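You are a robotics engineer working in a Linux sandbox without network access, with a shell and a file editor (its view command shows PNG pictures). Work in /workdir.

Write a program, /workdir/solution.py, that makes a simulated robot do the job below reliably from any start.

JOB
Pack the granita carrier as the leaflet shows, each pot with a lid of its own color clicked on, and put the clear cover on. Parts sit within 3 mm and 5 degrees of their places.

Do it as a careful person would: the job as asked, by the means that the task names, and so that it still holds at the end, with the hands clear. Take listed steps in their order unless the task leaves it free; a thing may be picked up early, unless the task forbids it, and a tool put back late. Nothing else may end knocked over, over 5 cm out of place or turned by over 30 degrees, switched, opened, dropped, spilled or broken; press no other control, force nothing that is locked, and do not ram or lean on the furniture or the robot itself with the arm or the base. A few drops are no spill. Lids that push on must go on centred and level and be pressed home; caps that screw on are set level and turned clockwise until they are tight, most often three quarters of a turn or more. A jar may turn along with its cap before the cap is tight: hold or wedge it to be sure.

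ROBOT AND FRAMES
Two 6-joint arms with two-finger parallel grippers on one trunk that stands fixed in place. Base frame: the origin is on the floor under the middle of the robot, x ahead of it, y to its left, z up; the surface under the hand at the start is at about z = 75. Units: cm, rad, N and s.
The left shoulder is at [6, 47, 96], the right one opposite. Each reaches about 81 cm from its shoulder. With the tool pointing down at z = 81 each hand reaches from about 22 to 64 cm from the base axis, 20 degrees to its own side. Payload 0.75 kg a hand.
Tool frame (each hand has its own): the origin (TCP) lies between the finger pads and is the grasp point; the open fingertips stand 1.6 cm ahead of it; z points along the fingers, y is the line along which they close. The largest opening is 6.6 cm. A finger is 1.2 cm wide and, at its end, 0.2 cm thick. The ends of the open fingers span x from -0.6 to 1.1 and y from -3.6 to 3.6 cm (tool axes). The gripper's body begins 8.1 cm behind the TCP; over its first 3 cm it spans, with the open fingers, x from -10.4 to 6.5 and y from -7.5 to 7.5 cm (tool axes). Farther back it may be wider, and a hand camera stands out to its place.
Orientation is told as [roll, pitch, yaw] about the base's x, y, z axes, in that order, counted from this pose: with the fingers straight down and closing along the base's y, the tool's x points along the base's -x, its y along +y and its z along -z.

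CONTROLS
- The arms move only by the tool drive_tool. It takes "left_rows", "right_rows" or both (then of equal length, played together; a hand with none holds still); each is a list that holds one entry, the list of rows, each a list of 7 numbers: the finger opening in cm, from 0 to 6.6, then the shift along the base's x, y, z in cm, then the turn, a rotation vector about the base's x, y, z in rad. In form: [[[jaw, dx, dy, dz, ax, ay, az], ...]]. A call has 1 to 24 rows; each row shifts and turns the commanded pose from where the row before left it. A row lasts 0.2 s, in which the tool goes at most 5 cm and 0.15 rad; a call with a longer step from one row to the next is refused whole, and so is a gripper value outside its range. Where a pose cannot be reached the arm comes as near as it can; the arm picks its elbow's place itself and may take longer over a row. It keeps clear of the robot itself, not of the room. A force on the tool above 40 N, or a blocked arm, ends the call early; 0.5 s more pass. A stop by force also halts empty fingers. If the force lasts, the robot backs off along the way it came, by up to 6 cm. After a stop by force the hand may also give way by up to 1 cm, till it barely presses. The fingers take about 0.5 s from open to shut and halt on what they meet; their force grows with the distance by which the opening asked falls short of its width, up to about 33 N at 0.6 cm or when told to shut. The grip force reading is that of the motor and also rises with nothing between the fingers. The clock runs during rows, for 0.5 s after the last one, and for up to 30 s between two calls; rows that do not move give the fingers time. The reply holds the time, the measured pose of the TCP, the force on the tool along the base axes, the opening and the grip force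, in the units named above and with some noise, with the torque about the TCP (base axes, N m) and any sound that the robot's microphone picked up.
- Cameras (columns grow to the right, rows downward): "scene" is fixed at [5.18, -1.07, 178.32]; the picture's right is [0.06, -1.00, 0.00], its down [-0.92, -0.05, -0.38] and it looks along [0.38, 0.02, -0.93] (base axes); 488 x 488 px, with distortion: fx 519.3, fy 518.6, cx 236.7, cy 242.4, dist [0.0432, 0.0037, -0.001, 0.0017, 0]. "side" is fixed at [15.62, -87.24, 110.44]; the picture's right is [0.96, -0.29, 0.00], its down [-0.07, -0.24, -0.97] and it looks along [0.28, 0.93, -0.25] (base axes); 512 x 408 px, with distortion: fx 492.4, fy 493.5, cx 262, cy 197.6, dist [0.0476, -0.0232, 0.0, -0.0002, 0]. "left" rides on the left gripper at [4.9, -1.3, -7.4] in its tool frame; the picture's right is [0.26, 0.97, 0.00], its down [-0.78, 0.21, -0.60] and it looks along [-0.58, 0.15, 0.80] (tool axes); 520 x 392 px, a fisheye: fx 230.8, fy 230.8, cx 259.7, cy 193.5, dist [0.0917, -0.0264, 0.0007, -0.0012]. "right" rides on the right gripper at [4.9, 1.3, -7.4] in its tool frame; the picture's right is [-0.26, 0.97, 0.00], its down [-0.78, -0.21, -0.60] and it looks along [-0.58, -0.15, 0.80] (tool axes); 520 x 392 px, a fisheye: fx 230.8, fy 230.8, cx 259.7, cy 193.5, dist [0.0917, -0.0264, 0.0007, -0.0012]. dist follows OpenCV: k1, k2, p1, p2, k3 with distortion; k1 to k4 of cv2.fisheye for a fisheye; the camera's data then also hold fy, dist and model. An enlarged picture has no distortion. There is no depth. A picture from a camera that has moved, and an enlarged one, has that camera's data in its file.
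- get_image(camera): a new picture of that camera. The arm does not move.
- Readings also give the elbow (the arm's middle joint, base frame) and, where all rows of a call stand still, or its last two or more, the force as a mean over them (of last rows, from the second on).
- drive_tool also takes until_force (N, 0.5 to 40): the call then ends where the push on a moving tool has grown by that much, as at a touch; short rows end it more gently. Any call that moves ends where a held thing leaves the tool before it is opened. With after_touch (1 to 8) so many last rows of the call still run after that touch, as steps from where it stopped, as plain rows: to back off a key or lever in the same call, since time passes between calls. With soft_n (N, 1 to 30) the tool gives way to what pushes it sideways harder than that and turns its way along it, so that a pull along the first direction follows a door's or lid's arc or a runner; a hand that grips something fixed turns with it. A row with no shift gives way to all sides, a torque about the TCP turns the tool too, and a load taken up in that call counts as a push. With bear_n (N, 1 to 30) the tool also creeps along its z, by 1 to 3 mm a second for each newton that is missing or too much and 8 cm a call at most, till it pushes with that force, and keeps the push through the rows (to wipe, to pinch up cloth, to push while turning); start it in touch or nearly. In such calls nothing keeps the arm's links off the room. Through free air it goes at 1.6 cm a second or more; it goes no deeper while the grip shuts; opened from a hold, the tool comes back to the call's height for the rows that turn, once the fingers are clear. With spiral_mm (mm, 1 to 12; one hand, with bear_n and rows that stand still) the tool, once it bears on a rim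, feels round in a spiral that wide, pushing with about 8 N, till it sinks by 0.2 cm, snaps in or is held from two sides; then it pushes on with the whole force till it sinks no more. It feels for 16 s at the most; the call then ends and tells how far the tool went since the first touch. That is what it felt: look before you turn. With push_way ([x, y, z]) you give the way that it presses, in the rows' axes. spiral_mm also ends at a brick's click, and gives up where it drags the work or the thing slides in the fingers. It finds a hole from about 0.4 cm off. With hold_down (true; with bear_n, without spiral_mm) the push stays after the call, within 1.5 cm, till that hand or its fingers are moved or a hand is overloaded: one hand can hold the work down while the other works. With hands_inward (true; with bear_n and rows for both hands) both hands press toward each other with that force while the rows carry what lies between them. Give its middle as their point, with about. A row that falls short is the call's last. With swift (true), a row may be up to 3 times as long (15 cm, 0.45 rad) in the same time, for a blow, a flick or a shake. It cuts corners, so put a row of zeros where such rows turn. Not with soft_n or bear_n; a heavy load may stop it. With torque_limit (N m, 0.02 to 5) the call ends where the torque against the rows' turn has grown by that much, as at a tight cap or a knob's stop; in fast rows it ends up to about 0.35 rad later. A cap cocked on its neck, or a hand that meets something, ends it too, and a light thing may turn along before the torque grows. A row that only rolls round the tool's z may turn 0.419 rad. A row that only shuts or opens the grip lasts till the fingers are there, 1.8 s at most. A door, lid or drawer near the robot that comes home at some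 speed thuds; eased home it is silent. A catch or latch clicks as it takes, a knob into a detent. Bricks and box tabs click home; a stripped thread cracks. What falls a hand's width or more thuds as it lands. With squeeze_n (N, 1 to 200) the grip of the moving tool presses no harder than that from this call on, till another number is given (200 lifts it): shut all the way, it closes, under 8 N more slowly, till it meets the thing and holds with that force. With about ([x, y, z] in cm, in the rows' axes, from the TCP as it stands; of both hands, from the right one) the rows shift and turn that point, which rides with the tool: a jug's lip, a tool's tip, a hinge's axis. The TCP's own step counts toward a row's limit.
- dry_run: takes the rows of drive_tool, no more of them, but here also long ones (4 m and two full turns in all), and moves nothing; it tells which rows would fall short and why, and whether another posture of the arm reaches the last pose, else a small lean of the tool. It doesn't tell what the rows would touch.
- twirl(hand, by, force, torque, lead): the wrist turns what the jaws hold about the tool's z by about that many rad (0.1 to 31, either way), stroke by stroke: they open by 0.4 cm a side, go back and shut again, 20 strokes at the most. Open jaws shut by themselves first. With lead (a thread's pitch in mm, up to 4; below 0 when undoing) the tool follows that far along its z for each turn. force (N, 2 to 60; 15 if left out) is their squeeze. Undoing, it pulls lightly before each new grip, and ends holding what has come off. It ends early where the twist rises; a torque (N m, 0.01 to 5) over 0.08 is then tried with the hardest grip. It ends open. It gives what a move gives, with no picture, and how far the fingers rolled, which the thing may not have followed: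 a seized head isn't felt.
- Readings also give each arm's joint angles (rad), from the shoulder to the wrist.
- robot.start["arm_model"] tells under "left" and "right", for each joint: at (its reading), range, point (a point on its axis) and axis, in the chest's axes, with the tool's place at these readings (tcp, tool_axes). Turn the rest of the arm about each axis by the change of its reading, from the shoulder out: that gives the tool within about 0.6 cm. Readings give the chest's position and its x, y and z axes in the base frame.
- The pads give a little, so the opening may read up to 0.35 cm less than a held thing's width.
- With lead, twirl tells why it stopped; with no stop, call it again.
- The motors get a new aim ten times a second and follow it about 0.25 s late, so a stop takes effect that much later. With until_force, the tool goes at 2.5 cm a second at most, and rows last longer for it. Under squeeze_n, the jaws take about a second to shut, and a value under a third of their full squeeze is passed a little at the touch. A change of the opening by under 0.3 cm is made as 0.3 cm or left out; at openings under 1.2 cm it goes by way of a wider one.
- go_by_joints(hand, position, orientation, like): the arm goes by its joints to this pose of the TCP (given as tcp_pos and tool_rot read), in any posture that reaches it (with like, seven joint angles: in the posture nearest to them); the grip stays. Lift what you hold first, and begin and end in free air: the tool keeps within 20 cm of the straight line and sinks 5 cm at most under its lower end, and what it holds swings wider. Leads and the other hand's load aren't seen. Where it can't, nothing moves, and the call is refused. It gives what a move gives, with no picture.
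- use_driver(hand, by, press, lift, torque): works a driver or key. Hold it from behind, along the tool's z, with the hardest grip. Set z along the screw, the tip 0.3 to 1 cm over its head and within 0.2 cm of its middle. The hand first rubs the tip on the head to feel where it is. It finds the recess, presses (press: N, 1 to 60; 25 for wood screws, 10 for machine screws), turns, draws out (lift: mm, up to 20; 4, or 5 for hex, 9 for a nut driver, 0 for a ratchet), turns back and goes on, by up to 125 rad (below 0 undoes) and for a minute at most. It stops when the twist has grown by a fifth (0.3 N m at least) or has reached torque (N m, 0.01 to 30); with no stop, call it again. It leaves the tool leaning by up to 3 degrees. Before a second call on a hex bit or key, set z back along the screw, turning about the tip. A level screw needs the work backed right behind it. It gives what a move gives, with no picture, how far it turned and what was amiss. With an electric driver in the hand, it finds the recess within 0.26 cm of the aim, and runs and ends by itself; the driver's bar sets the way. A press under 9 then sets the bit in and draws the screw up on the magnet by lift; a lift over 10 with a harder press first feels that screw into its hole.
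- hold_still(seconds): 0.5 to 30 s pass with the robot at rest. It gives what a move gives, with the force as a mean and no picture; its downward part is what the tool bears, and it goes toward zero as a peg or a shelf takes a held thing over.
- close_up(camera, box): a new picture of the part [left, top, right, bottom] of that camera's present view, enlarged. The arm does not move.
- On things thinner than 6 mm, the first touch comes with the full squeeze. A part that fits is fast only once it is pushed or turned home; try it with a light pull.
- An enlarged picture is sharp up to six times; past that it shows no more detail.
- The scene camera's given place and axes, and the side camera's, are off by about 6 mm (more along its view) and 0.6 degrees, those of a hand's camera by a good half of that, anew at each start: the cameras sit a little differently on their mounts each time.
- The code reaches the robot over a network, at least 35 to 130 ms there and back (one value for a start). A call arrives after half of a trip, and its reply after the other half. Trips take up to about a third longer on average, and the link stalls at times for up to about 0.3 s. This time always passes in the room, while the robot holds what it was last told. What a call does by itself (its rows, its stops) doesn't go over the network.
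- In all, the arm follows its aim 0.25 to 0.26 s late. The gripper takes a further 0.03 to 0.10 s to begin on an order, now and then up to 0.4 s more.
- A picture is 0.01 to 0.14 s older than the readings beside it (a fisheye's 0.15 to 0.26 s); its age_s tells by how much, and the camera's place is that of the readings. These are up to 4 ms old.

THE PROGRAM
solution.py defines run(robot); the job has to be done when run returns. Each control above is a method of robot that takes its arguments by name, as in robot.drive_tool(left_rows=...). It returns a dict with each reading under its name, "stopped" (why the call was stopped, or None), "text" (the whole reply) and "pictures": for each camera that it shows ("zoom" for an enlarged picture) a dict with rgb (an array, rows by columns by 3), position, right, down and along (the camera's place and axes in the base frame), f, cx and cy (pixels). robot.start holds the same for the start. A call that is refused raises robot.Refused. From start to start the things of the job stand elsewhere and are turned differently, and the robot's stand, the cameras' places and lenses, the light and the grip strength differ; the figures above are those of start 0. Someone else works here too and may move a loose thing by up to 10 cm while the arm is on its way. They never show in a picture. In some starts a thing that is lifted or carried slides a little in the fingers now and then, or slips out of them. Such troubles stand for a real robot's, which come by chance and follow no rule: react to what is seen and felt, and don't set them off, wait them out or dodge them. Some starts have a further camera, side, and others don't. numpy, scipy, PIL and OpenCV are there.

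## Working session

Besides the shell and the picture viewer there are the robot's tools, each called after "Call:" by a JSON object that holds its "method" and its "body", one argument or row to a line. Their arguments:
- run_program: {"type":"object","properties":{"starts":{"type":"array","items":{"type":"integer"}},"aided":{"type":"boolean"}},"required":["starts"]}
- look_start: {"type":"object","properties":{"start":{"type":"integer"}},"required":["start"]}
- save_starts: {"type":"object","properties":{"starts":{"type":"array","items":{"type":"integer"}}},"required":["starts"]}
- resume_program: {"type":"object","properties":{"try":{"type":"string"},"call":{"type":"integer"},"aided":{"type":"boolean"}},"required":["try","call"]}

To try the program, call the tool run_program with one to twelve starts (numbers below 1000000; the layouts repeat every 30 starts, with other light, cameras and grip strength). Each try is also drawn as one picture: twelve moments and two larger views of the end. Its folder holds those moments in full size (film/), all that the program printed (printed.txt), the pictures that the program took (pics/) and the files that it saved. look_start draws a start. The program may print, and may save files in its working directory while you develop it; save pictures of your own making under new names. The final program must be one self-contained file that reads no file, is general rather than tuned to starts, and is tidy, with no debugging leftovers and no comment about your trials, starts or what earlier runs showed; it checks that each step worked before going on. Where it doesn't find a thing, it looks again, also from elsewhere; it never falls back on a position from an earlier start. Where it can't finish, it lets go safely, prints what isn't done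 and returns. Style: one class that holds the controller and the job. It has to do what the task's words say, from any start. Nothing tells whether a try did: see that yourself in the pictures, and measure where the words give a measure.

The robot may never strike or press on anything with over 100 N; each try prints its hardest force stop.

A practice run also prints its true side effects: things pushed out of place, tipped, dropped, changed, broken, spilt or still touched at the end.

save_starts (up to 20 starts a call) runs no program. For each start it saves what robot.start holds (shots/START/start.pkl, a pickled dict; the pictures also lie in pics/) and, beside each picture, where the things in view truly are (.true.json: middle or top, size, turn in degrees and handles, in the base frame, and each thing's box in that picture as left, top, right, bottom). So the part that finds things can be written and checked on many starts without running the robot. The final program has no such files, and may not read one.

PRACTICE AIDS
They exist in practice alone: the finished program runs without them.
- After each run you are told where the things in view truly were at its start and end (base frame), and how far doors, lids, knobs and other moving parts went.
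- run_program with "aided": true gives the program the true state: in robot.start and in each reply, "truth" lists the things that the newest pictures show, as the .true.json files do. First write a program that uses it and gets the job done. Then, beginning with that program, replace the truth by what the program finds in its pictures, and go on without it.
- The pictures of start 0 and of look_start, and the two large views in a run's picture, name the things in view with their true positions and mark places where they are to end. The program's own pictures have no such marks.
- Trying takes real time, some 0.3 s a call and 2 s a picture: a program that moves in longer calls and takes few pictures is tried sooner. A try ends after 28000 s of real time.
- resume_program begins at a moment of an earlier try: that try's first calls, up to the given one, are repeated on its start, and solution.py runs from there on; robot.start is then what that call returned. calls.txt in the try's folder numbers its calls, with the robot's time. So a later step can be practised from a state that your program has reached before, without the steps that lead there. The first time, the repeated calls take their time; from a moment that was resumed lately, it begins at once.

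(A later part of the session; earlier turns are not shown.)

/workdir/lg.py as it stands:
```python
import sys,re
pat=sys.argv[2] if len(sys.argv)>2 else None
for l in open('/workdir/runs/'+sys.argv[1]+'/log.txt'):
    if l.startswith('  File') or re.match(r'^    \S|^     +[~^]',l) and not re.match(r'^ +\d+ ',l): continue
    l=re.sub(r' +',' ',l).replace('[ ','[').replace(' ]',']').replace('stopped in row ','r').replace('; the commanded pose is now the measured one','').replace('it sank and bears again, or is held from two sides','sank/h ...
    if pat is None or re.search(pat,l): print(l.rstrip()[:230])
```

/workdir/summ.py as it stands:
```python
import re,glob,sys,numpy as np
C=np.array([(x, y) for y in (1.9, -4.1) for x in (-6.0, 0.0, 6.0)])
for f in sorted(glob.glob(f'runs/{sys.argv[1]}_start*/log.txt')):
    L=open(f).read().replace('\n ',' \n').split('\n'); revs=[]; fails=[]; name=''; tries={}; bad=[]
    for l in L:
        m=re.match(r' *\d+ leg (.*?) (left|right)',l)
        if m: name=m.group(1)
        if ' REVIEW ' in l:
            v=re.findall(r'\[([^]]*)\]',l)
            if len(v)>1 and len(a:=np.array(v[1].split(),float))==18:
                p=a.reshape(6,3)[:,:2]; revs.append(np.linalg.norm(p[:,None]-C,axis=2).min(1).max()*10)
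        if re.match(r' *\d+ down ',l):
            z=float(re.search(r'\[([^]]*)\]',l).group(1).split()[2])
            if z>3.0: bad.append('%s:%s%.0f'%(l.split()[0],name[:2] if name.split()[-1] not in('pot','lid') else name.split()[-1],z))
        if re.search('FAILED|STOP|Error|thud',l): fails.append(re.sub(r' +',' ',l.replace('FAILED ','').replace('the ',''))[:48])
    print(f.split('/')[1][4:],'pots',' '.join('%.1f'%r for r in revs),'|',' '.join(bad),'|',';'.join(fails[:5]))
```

```bash
cd /workdir && cat src/h_looking.py src/e_search.py
```

```text
    # ------------------------------------------------------------------------
    # Looking
    # ------------------------------------------------------------------------

    def picture(self, camera):
        view = make_view(self.robot.get_image(camera=camera.name)["pictures"][camera.name], camera)
        view.tint = camera.tint = table_tint(view) if camera.tint is None else camera.tint
        return view

    def zoom(self, camera, points, margin=1.25):
        """An enlarged picture of the part of a camera's view that holds some points."""
        lens = camera.lens
        uv = np.clip(pixels(lens, points), 0, lens.size)
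        half = np.clip(margin * np.ptp(uv, axis=0).max() / 2, lens.size[0] / 12, lens.size.min() / 2)
        middle = np.clip((uv.min(0) + uv.max(0)) / 2, half, lens.size - half)
        box = [int(round(edge)) for edge in np.r_[middle - half, middle + half]]
        view = make_view(self.robot.close_up(camera=camera.name, box=box)["pictures"]["zoom"], camera)
        view.tint = camera.tint
        return view

    def side_views(self, points):
        """Enlarged pictures from the parked hands' cameras, each with a pose of its own that is found by the carrier."""
        views = []
        for arm in self.arms:
            if arm.parked and not arm.held and in_picture(arm.camera.lens, pixels(arm.camera.lens, points)).all():
                view = self.zoom(arm.camera, points, 1.1)
                view.camera = frame(world(arm.camera), name="aside")
                result = fit([view], [self.carrier], self.in_sight(), [(view.camera, spread(0.3, 0.7))], (30, 15, 8, 4))
                self.note("side", result.share, gap(world(arm.camera), view.camera.T))
                views += [view] if result.share[0] > 0.6 else []
        return views

    def in_sight(self):
        """All that can hide something from a camera."""
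        return self.things + [part for arm in self.arms for part in (arm.tool, *arm.tips, *arm.roots, *arm.limbs)]

    def place_on_table(self, view, thing, T, reaches):
        """Fits a thing that stands on the table at about a pose to a view, and rates the outcome from 0 to 1."""
        thing.T, things = T, self.in_sight()
        result = fit([view], [thing], things, [(thing, spread([1.5, 1.5, 0], [0, 0, 10 * (thing.period > 0)]))], reaches)
        if thing.name == "leaflet":
            rating = result.share[0] * (0.2 + 0.8 * (sorted(read_layout(view, thing)) == sorted(2 * FLAVOURS)))
        else:
            colours = judge(view, thing, things)
            rating = colours.match * (1 - colours.spill) * result.share[0] * min(1, colours.visible / 0.5)
        return Record(T=thing.T, rating=rating, corners=mark(thing))

    def seek(self, view, thing):
        """Looks in a view for a thing, also where it was, and makes sure of it in an enlarged picture."""
        best, thing.T = Record(T=thing.T, rating=0.45 if thing is self.carrier else 0.3), NOWHERE
        poses = guesses(view, thing, self.in_sight(), 5) + ([] if thing.lost else [best.T])
        options = sorted((self.place_on_table(view, thing, T, (6, 3)) for T in poses), key=lambda option: -option.rating)
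        while options and best.rating < 0.55 and options[0].rating > 0.05:
            close = [one for one in options if norm(one.corners.mean(0) - options[0].corners.mean(0)) < 3.5]
            options = [one for one in options if not among(one, close)]
            detail = self.zoom(view.camera, np.vstack([one.corners for one in close]))
            best = max([best] + [self.place_on_table(detail, thing, one.T, (20, 10, 5, 3)) for one in close],
                       key=lambda option: option.rating)
        thing.T, thing.lost = best.T, best.T is NOWHERE
        self.note("seek", label(thing), best.rating, best.T[:2, 3], yaw_of(best.T) / DEG)

    def missed(self, view):
        """The things on the table that a view shows to be gone from their places."""
        things, unclear = self.in_sight(), [self.leaflet, self.carrier] if self.covered() else [self.leaflet]
        colours = [(thing, judge(view, thing, things)) for thing in self.on_table() if not among(thing, unclear)]
        return [thing for thing, seen in colours if seen.shown > 40 and seen.visible > 0.2 and seen.match < 0.45]

    def covered(self):
        return self.all_of("cover")[0].parent is self.carrier

    def views_of_table(self):
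        """Views in which to look for things: from the scene camera, and then from each hand."""
        for arm in self.arms:
            self.park(arm)
        yield self.picture(self.scene)
        yield self.picture(self.scene)
        for arm, (x, y) in itertools.product(self.arms, ((30, 30), (42, 12))):
            if not arm.held:
                self.travel(arm, pose((x, y * arm.side, TABLE + 22)) @ leaning(-0.5 * arm.side, 15 * DEG))
                yield self.picture(arm.camera)

    def survey(self):
        """Makes sure where everything stands, and looks for what is lost or has been moved."""
        for view in self.views_of_table():
            overall = view.camera is self.scene
            for thing in self.missed(view) if overall else ():
                lose(thing)
            for thing in self.things:
                if thing.lost or overall and thing is self.carrier and not self.covered():
                    self.seek(view, thing)
            if not any(thing.lost for thing in self.things):
                return
        if self.carrier.lost or self.leaflet.lost:
            raise Failed("the carrier and the leaflet are not both to be found")

    def all_of(self, name, colour=None):
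        return [thing for thing in self.things if thing.name == name and colour in (None, thing.colour)]

    def on_table(self):
        return [thing for thing in self.things if not (thing.parent or thing.lost)]

    def find_fingers(self, arm):
        """Finds how the hand's camera sits on its mount, from its pictures of the fingertips."""
        views, tips = [], []
        for opening in (3.0, 6.6):
            self.set_jaw(arm, opening, 4)
            ends = apply(arm.tool.T, [(0, s * 5, z) for s in SIGNS for z in (-2, 2)])
            views.append(self.zoom(arm.camera, ends, 1.1))
            tips.append([frame(part.T, arm.tool, shape=part.shape) for part in arm.tips + arm.roots])
        for view, parts in zip(views, tips):
            view.only = parts
        fit(views, tips[0][:2] + tips[1][:2], [], [(arm.camera, spread(0.35, 0.4))], (25, 14, 8, 4))

    def sight_carrier(self, arm):
        """Measures where the hand's camera truly is, against the carrier."""
        view, things, believed = self.picture(arm.camera), self.in_sight(), arm.tool.T
        starts = [believed]
        if len(arm.sightings) < 2:
            others = [thing for thing in things if thing is not self.carrier]
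            starts += [self.carrier.T @ inverse(T) @ believed for T in guesses(view, self.carrier, others, 1)
                       if abs(wrapped(yaw_of(T) - yaw_of(self.carrier.T))) < 0.5]
        outcomes = []
        for arm.tool.T in starts:
            fit([view], [self.carrier], things, [(arm.tool, spread(1.0, 4))], (30, 20, 12, 5, 3))
            result = fit([view], [self.carrier], things, [(arm.camera, spread(0, 0)), (arm.tool, spread(3, 10))], (3,))
            outcomes.append(Record(q=arm.q, tool=inverse(self.carrier.T) @ arm.tool.T, share=result.share[0],
                                   information=result.information[6:, 6:], mount=arm.camera.T))
        arm.tool.T = believed
        return max(outcomes, key=lambda outcome: outcome.share)

    def calibrate(self, arm):
        """Finds by how much each joint's reading is off, from views of the carrier in different postures."""
        for turn, lean, back, height in LOOKOUTS:
            spot = self.carrier.T[:3, 3]
            heading = np.arctan2(*(spot - arm.shoulder)[1::-1]) + arm.side * turn * DEG
            T = pose(spot + (-back * np.cos(heading), -back * np.sin(heading), height)) @ leaning(heading, lean * DEG)
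            self.travel(arm, within_reach(arm.shoulder, T))
            sighting = self.sight_carrier(arm)
            self.note("sighting", sighting.share)
            if sighting.share > 0.5:
                arm.sightings.append(sighting)
                self.solve_offsets()
        if len(arm.sightings) < 4:
            raise Failed(f"the {arm.hand} hand's camera has too few views of the carrier")

    def solve_offsets(self):
        """The joints' offsets, the cameras' mounts and the carrier's place that best explain all sightings."""
        scale = np.r_[1.5, 1.5, 1.5 * DEG, np.tile(np.r_[np.full(6, 1.5 * DEG), spread(0.04, 0.15)], 2)]
        origin = self.carrier.T

        def misfits(x):
            values = x * scale
            carrier = nudged(origin, np.r_[values[:2], 0, 0, 0, values[2]])
            rows = [x]
            for arm, own in zip(self.arms, values[3:].reshape(2, 12)):
                for seen in arm.sightings:
                    tool = forward(arm.shoulder, seen.q + own[:6]) @ pose(own[6:9], own[9:])
                    doubt = np.linalg.inv(seen.information) + np.diag(spread(0.05, 0.15) ** 2)
                    rows.append(np.linalg.solve(np.linalg.cholesky(doubt), twist(inverse(carrier @ seen.tool) @ tool)))
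            return np.concatenate(rows)

        result = least_squares(misfits, np.zeros(len(scale)), loss="soft_l1", f_scale=2.0, max_nfev=25)
        values = result.x * scale
        self.carrier.T = nudged(origin, np.r_[values[:2], 0, 0, 0, values[2]])
        for arm, own in zip(self.arms, values[3:].reshape(2, 12)):
            arm.offsets = own[:6]
            self.place_arm(arm, forward(arm.shoulder, arm.q))
        self.debug = values, result.fun[len(scale):].reshape(-1, 6)

    def tie_scene(self, before):
        """Corrects the scene camera, and all that it found, now that the hands have told where the carrier is."""
        shift = self.carrier.T @ inverse(before)
        self.scene.T = shift @ self.scene.T
        view = self.zoom(self.scene, mark(self.carrier))
        if fit([view], [self.carrier], self.in_sight(), [(self.scene, spread(0.7, 0.7))], (8, 4, 3)).share[0] < 0.6:
            raise Failed("the carrier has moved")
        view = self.picture(self.scene)
        for thing in self.on_table():
            if thing is not self.carrier:
                self.place_on_table(view, thing, shift @ thing.T, (4, 3))

    def observe(self, arm, views, targets, free, reaches):
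        """Corrects the hand's pose, and some free frames, by the outlines of targets in fresh views."""
        cameras = [(view.camera, spread(0.2, 0.2)) for view in views if view.camera.name == "aside"]
        result = fit(views, targets, self.in_sight(), [(arm.tool, spread(0.15, 0.35)), *free, *cameras], reaches)
        arm.fix = arm.tool.T @ inverse(arm.reckoned)
        return result


# ----------------------------------------------------------------------------
# Finding things by their colours
# ----------------------------------------------------------------------------

GRID = 0.4
AREA = np.stack(np.meshgrid(np.arange(16, 96, GRID), np.arange(-62, 56, GRID), indexing="ij"), -1)


def chroma(logs):
    return (logs[..., 0] - logs[..., 2]) / 2 ** 0.5 + 1j * (logs @ [-1, 2, -1]) / 6 ** 0.5


def table_tint(view):
    """The colour that the grey table has in a picture: the commonest bright and nearly neutral one."""
    spots = AREA[25:130:2, 50:235:2].reshape(-1, 2)
    uv = pixels(view, np.c_[spots, np.full(len(spots), TABLE)])
    colours = view.rgb[tuple(uv[in_picture(view, uv)].round().astype(int).T[::-1])]
    if len(colours) < 50:
        return np.array(PAINT["table"], float)
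    colours = colours[colours.sum(1) >= np.percentile(colours.sum(1), 40)]
    tints = chroma(np.log(colours + 12))
    samples = tints[::len(tints) // 60 + 1]
    alike = abs(tints - samples[:, None]) < 0.05
    return np.median(colours[alike[np.argmax(alike.sum(1) * np.maximum(0.45 - abs(samples), 0.01))]], 0)


def hues(view):
    """Per pixel the paint whose hue it has, or 0 where it is white, grey or black."""
    if view.hues is None:
        balanced = cv2.GaussianBlur(view.rgb, (0, 0), 0.7) * PAINT["table"] / view.tint
        tint = chroma(np.log(balanced + 12))
        nearest = abs(np.angle(tint[..., None] / chroma(LOG_PAINT[FIRST_HUE:]))).argmin(2)
        view.hues = np.where(abs(tint) > 0.19, nearest + FIRST_HUE, 0)
    return view.hues


def footprint(corners, yaw, hollow):
    """A matched filter: what lies inside the outline counts, and what lies just round it counts against."""
    size = int(norm(corners).max() / GRID) + 5
    inside = np.zeros((2 * size + 1,) * 2, np.uint8)
    turned_corners = corners @ pose(turn=(0, 0, yaw))[:2, :2].T / GRID + size
    cv2.fillConvexPoly(inside, cv2.convexHull((16 * turned_corners[:, ::-1]).round().astype(np.int32)), 1, shift=4)
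    around = cv2.dilate(inside, disc(1.3)) - inside
    if hollow:
        inside -= cv2.erode(inside, disc(1.6))
    return (inside / inside.sum() - 0.7 * around / around.sum()).astype(np.float32)


def disc(radius):
    return cv2.getStructuringElement(cv2.MORPH_ELLIPSE, (2 * int(radius / GRID) + 1,) * 2)


def guesses(view, thing, others, most, rest=np.eye(4)):
    """Poses on the table, likeliest first, at which the picture has the thing's colour in about its outline."""
    printed = thing.name == "leaflet"
    corners = apply(rest, np.vstack([part.vertices for part in thing.shape if PAINTS[part.paint] == thing.paint]))
    middle = (corners.min(0) + corners.max(0)) / 2
    mask = np.isin(hues(view), [PAINTS.index(paint) for paint in (("blue", "teal", *FLAVOURS) if printed else [thing.paint])])
    expected = cast(others, world(view.camera)[:3, 3], sight(view, np.c_[columns, rows].astype(float)))[1]
    mask[rows, columns] = expected != hues(view)[rows, columns]
    levels = middle[2] + np.ptp(corners[:, 2]) * np.array([0] if printed else [-0.2, 0.5])
    maps = [pixels(view, np.dstack([AREA, np.full(AREA.shape[:2], TABLE + z)])).astype(np.float32) for z in levels]
    seen = np.mean([cv2.remap(mask.astype(np.float32), uv, None, cv2.INTER_LINEAR) for uv in maps], 0)
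    if thing.paint == "wood":
        expanse = cv2.blur(seen, (int(15 / GRID),) * 2) > 0.8
        seen[cv2.dilate(expanse.astype(np.uint8), disc(9)) > 0] *= 0.3
    if printed:
        yaws = np.arange(-130, -49, 10) * DEG
    else:
        yaws = np.zeros(1) if thing.period == 0 and tilt_of(rest) < 0.1 else np.arange(0, 180, 7.5) * DEG
    filters = [footprint((corners - middle)[:, :2], yaw, thing.name == "carrier") for yaw in yaws]
    scores = np.array([cv2.filter2D(seen, -1, kernel) for kernel in filters])
    best, found = scores.max(0), []
    while len(found) < most and best.max() > 0.2:
        i, j = np.unravel_index(best.argmax(), best.shape)
        for half_turn in (0, np.pi) if thing.period > np.pi and not printed else (0,):
            found.append(planar(*AREA[i, j], TABLE, yaws[scores[:, i, j].argmax()] + half_turn)
                         @ pose((-middle[0], -middle[1], 0)) @ rest)
        best[norm(AREA - AREA[i, j]) < 0.5 * np.ptp(corners[:, :2], axis=0).max()] = 0
    return found


def judge(view, thing, things):
    """How well the picture's colours bear a thing out.

    match: the share of its visible colour that is right; spill: the share of its surround that has its colour
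    for no other reason; visible and shown: the share of it, and the pixels of it, that are in view.
    """
    eye, (low, high) = world(view.camera)[:3, 3], bounds([part for part in thing.shape if part.paint >= FIRST_HUE])
    uv = pixels(view, apply(world(thing), list(itertools.product(*zip(low - 0.8, high + 0.8)))))
    first, last = np.maximum(uv.min(0), -view.size / 2), np.minimum(uv.max(0), 1.5 * view.size)
    step = max(np.sqrt(np.prod(np.maximum(last - first, 1)) / 3000), 0.7)
    grid = np.stack(np.meshgrid(*[np.arange(a, max(b, a + 1), step) for a, b in zip(first, last)]), -1)
    uv = grid.reshape(-1, 2)
    rays = sight(view, uv)
    depth, own, _ = cast([thing], eye, rays)
    behind, without, _ = cast([other for other in things if other is not thing], eye, rays)
    inside = in_picture(view, uv)
    seen = hues(view)[tuple(np.where(inside[:, None], uv, 0).round().astype(int).T[::-1])]
    coloured = own >= FIRST_HUE
    near = cv2.dilate(coloured.reshape(grid.shape[:2]).astype(np.uint8), np.ones((7, 7), np.uint8)).ravel() > 0
    shown = coloured & inside & (depth < behind)
    around = near & ~coloured & inside & (without != PAINTS.index(thing.paint))
    return Record(match=(seen == own)[shown].sum() / max(shown.sum(), 1),
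                  spill=(seen == PAINTS.index(thing.paint))[around].sum() / max(around.sum(), 1),
                  visible=shown.sum() / max(coloured.sum(), 1), shown=shown.sum() * step ** 2)


def read_layout(view, leaflet):
    """The colours that the leaflet's picture from above shows in the carrier's cells."""
    layout = []
    for x, y in CELLS:
        spots = [on_leaflet(x + dx, y + dy) for dx, dy in itertools.product((-1.2, 0, 1.2), repeat=2)]
        uv = np.clip(pixels(view, apply(world(leaflet), spots)), 0, view.size - 1).round().astype(int)
        layout.append(PAINTS[np.bincount(hues(view)[uv[:, 1], uv[:, 0]]).argmax()])
    return layout
```

```bash
cd /workdir && cat src/d_vision.py src/a_geometry.py; cat devrun.py
```

```text
# ----------------------------------------------------------------------------
# Cameras, and fitting the outlines of shapes to their pictures
# ----------------------------------------------------------------------------

def camera_pose(picture):
    T = np.eye(4)
    T[:3, :3] = Rotation.from_matrix(np.c_[picture["right"], picture["down"], picture["along"]]).as_matrix()
    T[:3, 3] = picture["position"]
    return T


def make_view(picture, camera):
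    rgb = picture["rgb"].astype(np.float32)
    return Record(camera=camera, rgb=rgb, size=np.array(rgb.shape[1::-1]), dist=picture.get("dist"),
                  focal=np.array([picture["f"], picture.get("fy", picture["f"])]),
                  centre=np.array([picture["cx"], picture["cy"]]), fisheye=picture.get("model") == "fisheye",
                  tint=None, hues=None, only=None)


def fisheye_radius(k, angle):
    return angle * np.polyval([k[3], k[2], k[1], k[0], 1], angle ** 2)


def distorted(k, xy):
    x, y = xy[..., 0], xy[..., 1]
    r2 = np.minimum(x * x + y * y, 1.0)
    gain = np.polyval([k[4], k[1], k[0], 1], r2)
    return np.stack([x * gain + 2 * k[2] * x * y + k[3] * (r2 + 2 * x * x),
                     y * gain + 2 * k[3] * x * y + k[2] * (r2 + 2 * y * y)], -1)


def project(view, points):
    """Pixels of points that are given in the camera's frame."""
    if view.fisheye:
        r = np.maximum(norm(points[..., :2]), 1e-9)
        angle = np.minimum(np.arctan2(r, points[..., 2]), 1.6)
        xy = points[..., :2] * (fisheye_radius(view.dist, angle) / r)[..., None]
    else:
        xy = points[..., :2] / np.maximum(points[..., 2:], 1e-3)
        if view.dist is not None:
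            xy = distorted(view.dist, xy)
    return xy * view.focal + view.centre


def pixels(view, points):
    return project(view, apply(inverse(world(view.camera)), points))


def sight(view, uv):
    """Unit rays, in the base frame, through pixels."""
    xy = (uv - view.centre) / view.focal
    if view.fisheye:
        r, table = np.maximum(norm(xy), 1e-9), np.linspace(0, 1.6, 400)
        angle = np.interp(r, fisheye_radius(view.dist, table), table)
        rays = np.c_[xy * (np.sin(angle) / r)[:, None], np.cos(angle)]
    else:
        ideal = xy
        for _ in range(0 if view.dist is None else 4):
            ideal = ideal + xy - distorted(view.dist, ideal)
        rays = np.c_[ideal, np.ones(len(xy))]
    return rays / norm(rays)[:, None] @ world(view.camera)[:3, :3].T


def in_picture(view, uv, margin=3):
    inside = ((uv > margin) & (uv < view.size - 1 - margin)).all(-1)
    return inside & (norm((uv - view.centre) / view.focal) < 1.12) if view.fisheye else inside


def outline(view, thing, things):
    """The visible outline points of a thing, with two changes of colour that may be seen across each.

    One is that of even light; in the other a coloured thing shades its ground, or a grey one glints.
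    """
    T, eye = world(thing), world(view.camera)[:3, 3]
    local_eye = apply(inverse(T), eye)
    rows = []
    for part in thing.shape:
        facing = np.einsum("nki,ni->nk", part.faces, local_eye - part.points) > 0
        rim = facing[:, 0] != facing[:, 1]
        rows.append(np.c_[part.points[rim], part.tangents[rim], part.faces[rim].sum(1), np.full(rim.sum(), part.paint)])
    rows = np.vstack(rows)
    rows = rows[in_picture(view, pixels(view, apply(T, rows[:, :3])))]
    uv, along, out = (pixels(view, apply(T, rows[:, :3] + step)) for step in (0, 0.01 * rows[:, 3:6], 0.01 * rows[:, 6:9]))
    normal = (along - uv)[:, ::-1] * [1, -1]
    normal *= (np.sign(((out - uv) * normal).sum(1)) / np.maximum(norm(normal), 1e-9))[:, None]
    reach = norm(apply(T, rows[:, :3]) - eye)
    probes = np.vstack([uv + offset * normal for offset in (-2.0, -0.3, 0.3, 2.5)])
    depth, paint, owner = (a.reshape(4, -1) for a in cast(things, eye, sight(view, probes)))
    own = [t is thing for t in things].index(True)
    keep = ((owner[1] == own) & (paint[0] == rows[:, 9]) & (paint[1] == rows[:, 9]) & (paint[2] == paint[3])
            & (depth[1] > reach - 0.6) & (depth[2] > reach - 0.15))
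    inner, outer, glossy = paint[1], paint[2], paint[1] == PAINTS.index("grey")
    unusual = (np.where(inner[:, None] >= FIRST_HUE, LOG_SHADE[outer], LOG_PAINT[outer])
               - np.where(glossy[:, None], LOG_GLINT[inner], LOG_PAINT[inner]))
    change = np.stack([LOG_PAINT[outer] - LOG_PAINT[inner], unusual], 1)
    change -= 0.6 * change.mean(2, keepdims=True)
    keep &= (glossy | (norm(change[:, 0]) > 0.2)) & (inner != outer)
    return rows[keep, :3], uv[keep], normal[keep], change[keep]


def trace(view, thing, things, reach, most=500):
    """For outline points of a thing: the best three edges that the picture has across each."""
    found = outline(view, thing, things)
    chosen = np.linspace(0, len(found[0]) - 1, min(most, len(found[0]))).astype(int)
    points, uv, normal, change = (a[chosen] for a in found)
    if not len(points):
        return None
    steps = np.arange(-reach - 3, reach + 3.01, 0.5)
    grid = uv[:, None] + steps[:, None] * normal[:, None]
    side = (normal[:, ::-1] * [1, -1])[:, None]
    colours = sum(cv2.remap(view.rgb, (grid + k * side).astype(np.float32), None, cv2.INTER_LINEAR,
                            borderMode=cv2.BORDER_REPLICATE) for k in (-1, 0, 1)) / 3
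    slope = 2 * gaussian_filter1d(colours, 1.6, axis=1, order=1)
    log_slope = slope / (gaussian_filter1d(colours, 4.0, axis=1) + 12)
    log_slope -= 0.6 * log_slope.mean(2, keepdims=True)
    size = norm(change).T[..., None]
    response = np.einsum("nkc,nvc->vnk", log_slope, change) / size
    likeness = np.clip(response / (norm(log_slope) + 1e-6), 0, 1)
    quality = (np.clip(response / np.maximum(size, 0.2) / 0.14, 0, 1) * likeness ** 3).max(0)
    strength = norm(gaussian_filter1d(colours ** 2, 1.6, axis=1, order=1)) * likeness.max(0)
    left, mid, right = strength[:, :-2], strength[:, 1:-1], strength[:, 2:]
    peak = (mid > left) & (mid >= right) & in_picture(view, grid[:, 1:-1], 1) & (abs(steps[1:-1]) <= reach + 1)
    score = np.where(peak & (quality[:, 1:-1] > 0.2), quality[:, 1:-1], 0)
    offset = steps[1:-1] + 0.25 * (left - right) / np.minimum(left - 2 * mid + right, -1e-6)
    best = np.argsort(-score * (1 - 0.3 * abs(steps[1:-1]) / reach), axis=1)[:, :3]
    score, offset = np.take_along_axis(score, best, 1), np.take_along_axis(offset, best, 1)
    distance = norm(apply(world(thing), points).mean(0) - world(view.camera)[:3, 3])
    return Record(view=view, thing=thing, points=points, normal=normal, score=score,
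                  near=max(1.2, 0.06 * view.focal[0] / distance),
                  across=(uv * normal).sum(1)[:, None] + np.where(score > 0, offset, 0))


def misfit(edges, free):
    """Distances (px) from outline points to their edges, and the derivatives by the free frames."""
    view, T = edges.view, world(edges.thing)
    eye = world(view.camera)
    points = apply(T, edges.points)
    local = apply(inverse(eye), points)
    level = (project(view, local + 0.002 * np.r_[np.zeros((1, 3)), np.eye(3)][:, None]) * edges.normal).sum(2)
    gradient = (level[1:] - level[0]).T / 0.002 @ eye[:3, :3].T
    J = np.zeros((len(points), 6 * len(free)))
    for k, (node, _) in enumerate(free):
        sign = among(node, chain(edges.thing)) - among(node, chain(view.camera))
        if sign:
            N = world(node)
            moment = np.cross(points - N[:3, 3], gradient)
            J[:, 6 * k:6 * k + 6] = sign * np.c_[gradient @ N[:3, :3], moment @ N[:3, :3]]
    return edges.across - level[0][:, None], J


def find_slide(views, thing, things):
    """Tries every slide and turn of a held thing between the pads, and takes the one that the pictures bear out best."""
    shifts, turns = np.linspace(-0.9, 0.9, 25), np.linspace(-10, 10, 27) * DEG
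    moves = np.stack(np.meshgrid(shifts, 0, shifts, 0, turns, 0), -1).reshape(-1, 6)
    support = -np.minimum(0.5 * norm(moves / spread(0.12, 1.0)) ** 2, 7.0)
    for edges in filter(None, (trace(view, thing, things, 20, 120) for view in views)):
        error, J = misfit(edges, [(thing, None)])
        support += (edges.score / (1 + ((error - (moves @ J.T)[..., None]) / 1.5) ** 4)).max(2).sum(1)
    move = moves[support.argmax()]
    thing.T = thing.T @ pose(move[:3], move[3:])


def fit(views, targets, things, free, reaches=(12, 5, 3)):
    """Moves the free frames, each within its spread, till the targets' outlines lie on the pictures' edges.

    Returns the information matrix of the frames and, per target, how much of its outline was found.
    """
    origins = [node.T.copy() for node, _ in free]
    prior = np.diag(np.concatenate([1 / np.maximum(sigma, 1e-5) ** 2 for _, sigma in free]))
    for reach in reaches:
        traces = [edges for view in views for thing in targets
                  if among(thing, view.only or things) and (edges := trace(view, thing, view.only or things, reach))]
        for width in np.geomspace(0.6 * reach, max(0.2 * reach, 0.7), 5):
            H = prior.copy()
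            g = prior @ np.concatenate([twist(inverse(node.T) @ T) for (node, _), T in zip(free, origins)])
            for edges in traces:
                error, J = misfit(edges, free)
                belief = edges.score * np.exp(-0.5 * (error / width) ** 2)
                belief /= belief.sum(1, keepdims=True) + 0.15
                weight = 1 / (1.0 + 0.5 * width ** 2)
                H += weight * J.T @ (J * belief.sum(1)[:, None])
                g += weight * J.T @ (belief * error).sum(1)
            step = np.linalg.solve(H, g).reshape(-1, 6)
            for (node, _), move in zip(free, step):
                node.T = node.T @ pose(move[:3], move[3:])
    tally = np.zeros((len(targets), 2))
    for edges in traces:
        close = (abs(misfit(edges, free)[0]) < edges.near) & (edges.score > 0)
        tally[[t is edges.thing for t in targets].index(True)] += close.any(1).sum(), len(close)
    return Record(information=H, found=tally[:, 0], share=tally[:, 0] / np.maximum(tally[:, 1], 1), traces=traces)

import functools
import itertools
from types import SimpleNamespace as Record

import cv2
import numpy as np
from scipy.ndimage import gaussian_filter1d
from scipy.optimize import least_squares
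from scipy.spatial import ConvexHull
from scipy.spatial.transform import Rotation

# ----------------------------------------------------------------------------
# Rigid motions (cm, rad); a pose is a 4 x 4 matrix
# ----------------------------------------------------------------------------

DEG = np.pi / 180
TABLE = 75.0


def pose(shift=(0, 0, 0), turn=(0, 0, 0)):
    T = np.eye(4)
    T[:3, :3] = cv2.Rodrigues(np.array(turn, float))[0]
    T[:3, 3] = shift
    return T


def planar(x, y, z, yaw=0.0):
    return pose((x, y, z), (0, 0, yaw))


def inverse(T):
    return np.linalg.inv(T)


def apply(T, points):
    return np.asarray(points, float) @ T[:3, :3].T + T[:3, 3]


def turn_of(T):
    return Rotation.from_matrix(T[:3, :3]).as_rotvec()


def twist(T):
    return np.r_[T[:3, 3], turn_of(T)]


def gap(A, B):
    """Shift and turn, in the outer frame, that lead from pose A to pose B."""
    return np.r_[B[:3, 3] - A[:3, 3], turn_of(B @ inverse(A))]


def nudged(T, step):
    """Pose T after a shift and a turn about its own origin, given in the outer frame."""
    out = pose(turn=step[3:]) @ T
    out[:3, 3] = T[:3, 3] + step[:3]
    return out


def raised(T, height):
    return pose((0, 0, height)) @ T


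def yaw_of(T):
    return np.arctan2(T[1, 0], T[0, 0])


def tilt_of(T):
    return np.arccos(np.clip(T[2, 2], -1, 1))


def wrapped(angle, period=2 * np.pi):
    return (angle + period / 2) % period - period / 2


def norm(v):
    return np.linalg.norm(v, axis=-1)


def spread(shift, turn):
    """Six standard deviations from a shift (cm) and a turn (degrees), each one or three values."""
    return np.r_[np.broadcast_to(shift, 3), np.broadcast_to(turn, 3) * DEG]


def frame(T, parent=None, **more):
    return Record(T=T, parent=parent, **more)


def chain(node):
    return [] if node is None else [node] + chain(node.parent)


def among(node, nodes):
    return any(node is other for other in nodes)


def world(node):
    return node.T if node.parent is None else world(node.parent) @ node.T

"""development harness: loads the sources, records every call"""
import os
os.environ['OMP_NUM_THREADS']=os.environ['OPENBLAS_NUM_THREADS']='1'
import glob,pickle,time,traceback,cv2,numpy as np
def load():
    src=''.join(open(f).read() for f in sorted(glob.glob('/workdir/src/*.py')))
    open('program.py','w').write(src); G={'__name__':'program'}; exec(compile(src,'program.py','exec'),G); return G
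class Tap:
    def __init__(s,robot,log=None): s._r=robot; s.start=robot.start; s.Refused=robot.Refused; s.calls=[]; s.last=robot.start; s.log=log; s.truth={}
    def __getattr__(s,n):
        f=getattr(s._r,n)
        def call(**k):
            r=f(**k); s.calls.append((n,k,{a:b for a,b in r.items() if a!='pictures'}))
            if 'time' in r: s.last=r
            if 'truth' in r and r.get('pictures'): s.truth=r['truth']
            if s.log:
                if r.get('stopped'): s.log('   STOP',r['stopped'])
                for line in r['text'].split('\n'):
                    if any(w in line.lower() for w in('sound','heard','click','thud')): s.log('   SOUND',line[:150])
            return r
        return call
class Dbg:
    """logs, and draws every fit"""
    def __init__(s,G):
        s.G=G; s.out=open('log.txt','w',buffering=1); s.n=0; s.tap=None; os.makedirs('dbg',exist_ok=True); np.set_printoptions(precision=2,suppress=True,linewidth=200)
    def log(s,*a): print('%4d'%(len(s.tap.calls) if s.tap else 0),*['%.2f'%x if isinstance(x,float) else x for x in a],file=s.out)
    def draw(s,view,things,targets,tag,scale=1):
        G=s.G; im=np.clip(view.rgb,0,255).astype(np.uint8)[:,:,::-1].copy()
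        if scale!=1: im=cv2.resize(im,None,fx=scale,fy=scale,interpolation=cv2.INTER_CUBIC)
        for t in targets:
            e=G['trace'](view,t,view.only or things,3) if G['among'](t,view.only or things) else None
            if e:
                uv=G['pixels'](view,G['apply'](G['world'](t),e.points)); ok=((abs(G['misfit'](e,[])[0])<e.near)&(e.score>0)).any(1)
                for u,o in zip(uv,ok): cv2.circle(im,tuple(np.round(((u+.5)*scale-.5)*4).astype(int)),3,(0,255,0) if o else (255,0,255),-1,cv2.LINE_AA,2)
        s.n+=1; cv2.putText(im,'%d %s'%(s.n,tag),(3,14),0,.5,(0,0,255),1,cv2.LINE_AA); cv2.imwrite('dbg/%03d.jpg'%s.n,im); return s.n
def state(P):
    import copy
    drop=('view','lens','robot')
    objs={}
    def enc(x):
        if type(x).__name__=='SimpleNamespace':
            if id(x) not in objs:
                objs[id(x)]=None; objs[id(x)]={k:enc(v) for k,v in vars(x).items() if k not in('view','lens','shape','hull','points')}
            return ('@',id(x))
        if isinstance(x,list): return [enc(v) for v in x]
        if isinstance(x,tuple): return tuple(enc(v) for v in x)
        return x
    root={k:enc(v) for k,v in vars(P).items() if k!='robot' and not callable(v)}
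    return root,objs
def restore(G,st,start):
    root,objs=st; R={k:G['Record']() for k in objs}
    def dec(x):
        if isinstance(x,tuple) and len(x)==2 and isinstance(x[0],str) and x[0]=='@': return R[x[1]]
        if isinstance(x,list): return [dec(v) for v in x]
        if isinstance(x,tuple): return tuple(dec(v) for v in x)
        return x
    for k,o in objs.items(): vars(R[k]).update({a:dec(b) for a,b in o.items()})
    P=G['Packer'].__new__(G['Packer']); vars(P).update({a:dec(b) for a,b in root.items()})
    for t in P.things: vars(t).update(G['kind'](t.name,t.colour))
    for arm in P.arms:
        arm.tool.shape=G['hand_body']()
        for s,a,b,c in zip((-1,1),arm.tips,arm.roots,arm.limbs): a.shape,b.shape,c.shape=G['finger_tip'](s),G['finger_root'](s),G['limb'](30.)
    for cam in [P.scene]+[a.camera for a in P.arms]: cam.lens=G['make_view'](start[cam.name],cam)
    return P
def instrument(G,P,D,robot,base=0):
    U=np.array([10,10,10,57.3,57.3,57.3]); P.note=lambda *a:D.log(*[x*U if getattr(x,'shape',0)==(6,) else x for x in a])
    ob,pack=P.observe,P.advance; os.makedirs('states',exist_ok=True)
    def observe(arm,views,targets,free,*a,**k):
        before=[n.T.copy() for n,_ in free]; T0=arm.reckoned; r=ob(arm,views,targets,free,*a,**k)
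        ns=[D.draw(v,P.in_sight(),targets,G['label'](targets[0])) for v in views] if not (targets[0] is P.carrier or targets[0] is P.rack and arm.held) else []
        if ns or not arm.held or r.share[0]<.6: D.log('  obs',ns,'share',r.share,'n',r.found.astype(int),'fix',G['gap'](T0,arm.tool.T)*U,*[x for (n,_),b in zip(free,before) for x in(getattr(n,'name','?')[:5],G['twist'](G['inverse'](b)@n.T)*U)],'w',arm.width); return r
    P.show=lambda views,targets:D.log('  show',[D.draw(v,P.in_sight(),targets,G['label'](targets[0])) for v in views])
    def pack_(*a):
        n=base+len(D.tap.calls); pickle.dump((state(P),P._lenses),open('states/%04d.pkl'%n,'wb')); D.log('PACK step',P.done,'call',n,'t %.0f'%(time.time()-D.t0)); return pack(*a)
    P.observe,P.advance=observe,pack_
def main(robot,resume=None,body=None):
    G=load(); D=Dbg(G); D.t0=time.time(); D.tap=tap=Tap(robot,D.log)
    if resume:
        st,lenses=pickle.load(open(resume,'rb')); P=restore(G,st,lenses); P.robot=tap; P.doubted=[]; P.take_readings(robot.start) if 'left_tcp_pos' in robot.start else [setattr(a,'reckoned',np.linalg.inv(a.fix)@a.tool.T) for a in P.arms]
    else:
        P=G['Packer'](tap); lenses={k:{a:(b if a!='rgb' else np.zeros(b.shape,np.uint8)[:,:,:1]) for a,b in p.items()} for k,p in robot.start['pictures'].items()}
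    P.__class__._lenses=lenses
    instrument(G,P,D,tap,int(resume[-8:-4]) if resume else 0)
    try: body(G,P,D) if body else P.run()
    except Exception: D.log(traceback.format_exc()[-1500:]); print('EXC',traceback.format_exc()[-200:])
    D.log('END t %.0f'%(time.time()-D.t0)); pickle.dump(tap.calls,open('calls.pkl','wb'))
```

```bash
cd /workdir && python3 summ.py 035; python3 lg.py 035_start29 "REVIEW|centred|gripped|FAILED|PACK step [456]|leg " | tail -70 | cut -c1-220
```

```text
start25 pots 1.1 2.4 2.1 2.1 |  | 536 STOP stopped in row 6 (right hand): held thi;537 yellow pot has slipped out 
start26 pots 1.2 2.1 1.6 |  | 
start27 pots 1.7 2.7 1.7 | 697:lid4 | 
start28 pots 1.8 3.6 2.0 2.0 | 498:pot3 | 542 STOP stopped in row 8 (left hand): held thin;542 SOUND heard: thud ;542 left arm was stopped on its way: stopped in 
start29 pots 4.3 6.5 3.2 3.5 |  | 1150 no hand can bring cover to its place;1152 no hand can bring cover to its place;1154 no hand can bring cover to its place;1156 no hand can bring cover to its place;1159 no hand can bring cover to its place
start30 pots 1.7 1.8 |  | 213 cover seems to have been moved 
start32 pots 3.6 2.4 1.7 |  | 545 yellow pot is not where it was ;556 green lid seems to have been moved 
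start33 pots 2.1 2.4 2.4 2.4 | 586:lid8 595:lid9 906:co4 | 205 STOP stopped in row 5 (right hand): held thi;205 right arm was stopped on its way: stopped in;388 green pot is not where it was 
start34 pots 4.5 2.9 2.9 2.9 2.9 | 1044:lid3 | 156 freezer pack seems to have been moved 
start43 pots 4.8 1.8 1.6 |  |  66 carrier has moved 
start47 pots 1.2 2.2 2.3 2.3 |  | 
start49 pots 1.3 2.7 2.7 2.7 |  | 
 669 REVIEW [0.85 1. 0.39 0.71 0.43 0.47 1.] [6. 1.84 1. -0.04 2.06 1. 5.95 -4.1 1. -5.94 1.95 1. 0.43 -4.11 1. -5.98 -4.08 1.]
 669 PACK step 5 call 669 t 1655
 669 leg green lid left 22.50 12.60 [48. 0.4 75.]
 678 gripped [0.06 0.21 0.] 5.28
 689 PACK step 5 call 689 t 1699
 689 leg green lid right 30.00 7.94 [61.6 -12.98 80.85]
 700 gripped [0.03 0.03 -0.05] 5.25
 734 centred [0.39 -0.33 0.3]
 736 PACK step 5 call 736 t 1762
 736 leg red lid right 37.50 8.53 [62.31 -6.97 80.85]
 746 gripped [-0.02 0.02 -0.05] 5.28
 783 centred [0.96 -0.98 0.57]
 785 PACK step 5 call 785 t 1813
 785 leg red lid left 30.00 10.72 [48. -2.8 75.]
 797 gripped [0.05 0.07 -0.12] 5.28
 808 PACK step 5 call 808 t 1855
 808 leg red lid right 22.50 5.77 [55.69 -12.45 80.85]
 819 gripped [-0.07 -0.04 -0.08] 5.28
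 853 centred [-0.41 0.96 0.38]
 855 PACK step 5 call 855 t 1900
 855 leg yellow lid left 22.50 21.10 [48. 0.4 75.]
 867 gripped [0.07 -0.1 -0.12] 5.28
 877 PACK step 5 call 877 t 1934
 877 leg yellow lid right 45.00 16.19 [62.68 -1.08 80.85]
 889 gripped [0.15 -0.07 0.03] 5.25
 926 centred [0.32 0.07 0.67]
 928 PACK step 5 call 928 t 1992
 928 leg yellow lid left 0.00 10.01 [35.2 8.4 75.]
 938 gripped [-0.04 -0. -0.14] 5.30
 950 PACK step 5 call 950 t 2018
 950 leg yellow lid right 30.00 5.52 [56.13 -6.94 80.85]
 961 gripped [0.26 -0.01 -0.19] 5.28
 994 centred [-0.46 0.24 0.11]
 996 PACK step 5 call 996 t 2058
 996 leg green lid left 0.00 11.16 [35.2 8.4 75.]
1007 gripped [0. -0.02 -0.11] 5.28
1018 PACK step 5 call 1018 t 2084
1018 leg green lid right 37.50 6.64 [56.67 -0.56 80.85]
1030 gripped [-0.1 0.2 0.02] 5.28
1064 centred [-0.52 0.22 0.14]
1066 PACK step 5 call 1066 t 2128
1069 REVIEW [0.82 0.86 0.71 1. 0.95 0.59 1.] [6.05 2.11 1. 0.11 1.91 1. 5.98 -4.27 1. -5.95 1.85 1. -0.49 -3.67 1. -6.02 -4.06 1.01]
1080 gripped [-0.03 0.05 0.02] 5.28
1087 centred [-0.39 -0.37 0.3]
1089 PACK step 5 call 1089 t 2145
1092 REVIEW [0.84 0.86 0.71 0.87 0.9 0.43 1.] [6.04 2.12 1. 0.12 1.92 1. 6.32 -4.13 1. -5.95 1.85 1. -0.05 -4.33 1. -6.03 -4.06 1.01]
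1102 gripped [0.01 0.03 -0.09] 5.25
1109 centred [-0.5 1.34 0.85]
1122 gripped [0.28 0.19 0.12] 5.25
1130 centred [1.36 0.28 0.32]
1141 gripped [-0.09 -0. -0.03] 5.28
1145 centred [0.27 -0.41 -0.26]
1147 PACK step 5 call 1147 t 2188
1150 REVIEW [0.83 0.88 0.76 0.81 0.85 0.5 1.] [5.72 2.11 1. 0.09 1.92 1. 6.05 -4.15 1. -5.96 1.85 1. 0.13 -3.96 1. -6.03 -4.06 1.02]
1150 PACK step 6 call 1150 t 2191
1150 FAILED no hand can bring the cover to its place
1152 PACK step 6 call 1152 t 2216
1152 FAILED no hand can bring the cover to its place
1154 PACK step 6 call 1154 t 2233
1154 FAILED no hand can bring the cover to its place
1156 PACK step 6 call 1156 t 2253
1156 FAILED no hand can bring the cover to its place
1159 PACK step 6 call 1159 t 2278
1159 FAILED no hand can bring the cover to its place
1162 PACK step 6 call 1162 t 2300
1162 FAILED no hand can bring the cover to its place
1164 PACK step 6 call 1164 t 2319
1164 FAILED no hand can bring the cover to its place
1166 PACK step 6 call 1166 t 2338
1166 FAILED no hand can bring the cover to its place
```

```bash
cd /workdir && ls runs/035_start29 runs/035_start29/states | head -80; cat runs/035_start29/printed.txt | head -30; cat summ.py off.py res.sh resb.sh stub.py
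```

```text
runs/035_start29:
calls.pkl
calls.txt
dbg
film
film.png
log.txt
pics
printed.txt
program.py
solution.py
states

runs/035_start29/states:
0000.pkl
0066.pkl
0108.pkl
0111.pkl
0153.pkl
0197.pkl
0200.pkl
0240.pkl
0263.pkl
0308.pkl
0311.pkl
0346.pkl
0349.pkl
0369.pkl
0401.pkl
0423.pkl
0455.pkl
0479.pkl
0508.pkl
0529.pkl
0562.pkl
0584.pkl
0614.pkl
0637.pkl
0666.pkl
0669.pkl
0689.pkl
0736.pkl
0785.pkl
0808.pkl
0855.pkl
0877.pkl
0928.pkl
0950.pkl
0996.pkl
1018.pkl
1066.pkl
1089.pkl
1147.pkl
1150.pkl
1152.pkl
1154.pkl
1156.pkl
1159.pkl
1162.pkl
1164.pkl
1166.pkl
Gave up: no hand can bring the cover to its place. Not packed: cover.
import re,glob,sys,numpy as np
C=np.array([(x, y) for y in (1.9, -4.1) for x in (-6.0, 0.0, 6.0)])
for f in sorted(glob.glob(f'runs/{sys.argv[1]}_start*/log.txt')):
    L=open(f).read().replace('\n ',' \n').split('\n'); revs=[]; fails=[]; name=''; tries={}; bad=[]
    for l in L:
        m=re.match(r' *\d+ leg (.*?) (left|right)',l)
        if m: name=m.group(1)
        if ' REVIEW ' in l:
            v=re.findall(r'\[([^]]*)\]',l)
            if len(v)>1 and len(a:=np.array(v[1].split(),float))==18:
                p=a.reshape(6,3)[:,:2]; revs.append(np.linalg.norm(p[:,None]-C,axis=2).min(1).max()*10)
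        if re.match(r' *\d+ down ',l):
            z=float(re.search(r'\[([^]]*)\]',l).group(1).split()[2])
            if z>3.0: bad.append('%s:%s%.0f'%(l.split()[0],name[:2] if name.split()[-1] not in('pot','lid') else name.split()[-1],z))
        if re.search('FAILED|STOP|Error|thud',l): fails.append(re.sub(r' +',' ',l.replace('FAILED ','').replace('the ',''))[:48])
    print(f.split('/')[1][4:],'pots',' '.join('%.1f'%r for r in revs),'|',' '.join(bad),'|',';'.join(fails[:5]))
"""offline: load a saved state"""
import os,sys,glob,pickle,time
import devrun, numpy as np
src=''.join(open(f).read() for f in sorted(glob.glob('/workdir/src/*.py'))); G={'__name__':'program'}; exec(compile(src,'all.py','exec'),G); open('/workdir/all.py','w').write(src); globals().update({k:v for k,v in G.items() if k[0]!='_'})
np.set_printoptions(precision=2,suppress=True,linewidth=200)
def load(run,call):
    st,lenses=pickle.load(open('/workdir/runs/%s/states/%04d.pkl'%(run,call),'rb')); return devrun.restore(G,st,lenses)
import json
def pic(run,call,camera):
    f=glob.glob('/workdir/runs/%s/pics/%03d_*.json'%(run,call))[0]; p=json.load(open(f)); p['rgb']=cv2.imread(f[:-4]+'png')[:,:,::-1].copy()
    v=make_view(p,camera); v.tint=camera.tint; return v
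class Drawer(devrun.Dbg):
    def __init__(s): s.G=G; s.n=0; os.makedirs('dbg',exist_ok=True)
def sheet(ims,cols):
    h=max(i.shape[0] for i in ims); w=max(i.shape[1] for i in ims); W=np.zeros(((len(ims)+cols-1)//cols*h,cols*w,3),np.uint8)
    for k,i in enumerate(ims): W[k//cols*h:k//cols*h+i.shape[0],k%cols*w:k%cols*w+i.shape[1]]=i
    cv2.imwrite('/workdir/pics/m.png',W)
def drawn(view,things,targets,scale=1):
    D=Drawer(); return cv2.imread('dbg/%03d.jpg'%D.draw(view,things,targets,'',scale))
cat > /workdir/solution.py <<EE
import sys; sys.path.insert(0,'/workdir')
import devrun
def run(robot): devrun.main(robot,resume='/workdir/runs/$1/states/$(printf %04d $2).pkl')
EE
cat > /workdir/solution.py <<EE
import sys; sys.path.insert(0,'/workdir')
import devrun, $3
def run(robot): devrun.main(robot,resume='/workdir/runs/$1/states/$(printf %04d $2).pkl',body=$3.body)
EE
import sys; sys.path.insert(0,'/workdir')
import devrun
def run(robot): devrun.main(robot)
```

```bash
cd /workdir && python3 lg.py 035_start29 | awk '$1>=1064 && $1<=1152' | cut -c1-230; ls runs/035_start29/film
```

```text
1064 centred [-0.52 0.22 0.14]
1066 PACK step 5 call 1066 t 2128
1069 show [168]
1069 REVIEW [0.82 0.86 0.71 1. 0.95 0.59 1.] [6.05 2.11 1. 0.11 1.91 1. 5.98 -4.27 1. -5.95 1.85 1. -0.49 -3.67 1. -6.02 -4.06 1.01]
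1071 obs [169] share [0.92] n [24] fix [0.31 0.25 1.81 0.05 -0.05 -0.] carri [4.31 -4.6 -0. 0. -0. 0.] w 6.19
1073 obs [170] share [1.] n [26] fix [0.04 0.02 1.7 0.03 -0.01 -0.] carri [0.38 -0.67 -0. 0. -0. 0.] w 6.19
1080 gripped [-0.03 0.05 0.02] 5.28
1087 centred [-0.39 -0.37 0.3]
1089 PACK step 5 call 1089 t 2145
1092 show [171]
1092 REVIEW [0.84 0.86 0.71 0.87 0.9 0.43 1.] [6.04 2.12 1. 0.12 1.92 1. 6.32 -4.13 1. -5.95 1.85 1. -0.05 -4.33 1. -6.03 -4.06 1.01]
1094 obs [172] share [0.93] n [26] fix [0.02 0.02 0.27 0.01 0.01 -0.] carri [0.35 -0.24 -0. 0. 0. -0.] w 6.19
1096 obs [173] share [0.97] n [29] fix [0.04 0.03 0.63 0. 0.02 0.] carri [0.51 -0.61 -0. 0. 0. -0.] w 6.19
1102 gripped [0.01 0.03 -0.09] 5.25
1109 centred [-0.5 1.34 0.85]
1113 obs [174] share [0.67] n [14] fix [-0.02 0.01 0.9 0.02 -0.01 -0.] carri [0.09 0.34 -0. 0. 0. 0.] w 6.16
1115 obs [175] share [0.92] n [24] fix [-0.03 0. 0.81 0.03 0.01 -0.01] carri [0.03 0.48 -0. 0. 0. 0.] w 6.16
1122 gripped [0.28 0.19 0.12] 5.25
1130 centred [1.36 0.28 0.32]
1134 obs [176] share [0.89] n [24] fix [0.24 0.31 1.88 0.04 -0.03 -0.] carri [5.2 -3.4 -0. 0. 0. 0.] w 6.24
1136 obs [177] share [0.88] n [23] fix [-0.01 0.01 1.42 0.02 -0.03 -0.] carri [0.17 0.1 -0. 0. -0. 0.] w 6.24
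1141 gripped [-0.09 -0. -0.03] 5.28
1145 centred [0.27 -0.41 -0.26]
1147 PACK step 5 call 1147 t 2188
1150 show [178]
1150 REVIEW [0.83 0.88 0.76 0.81 0.85 0.5 1.] [5.72 2.11 1. 0.09 1.92 1. 6.05 -4.15 1. -5.96 1.85 1. 0.13 -3.96 1. -6.03 -4.06 1.02]
1150 PACK step 6 call 1150 t 2191
1150 FAILED no hand can bring the cover to its place
1152 seek carrier 0.45 [60.25 -6.84] -94.63
1152 PACK step 6 call 1152 t 2216
1152 FAILED no hand can bring the cover to its place
00_0s.png
01_51s.png
02_147s.png
03_233s.png
04_365s.png
05_561s.png
06_859s.png
07_1059s.png
08_1305s.png
09_1612s.png
10_1829s.png
11_1862s.png
```

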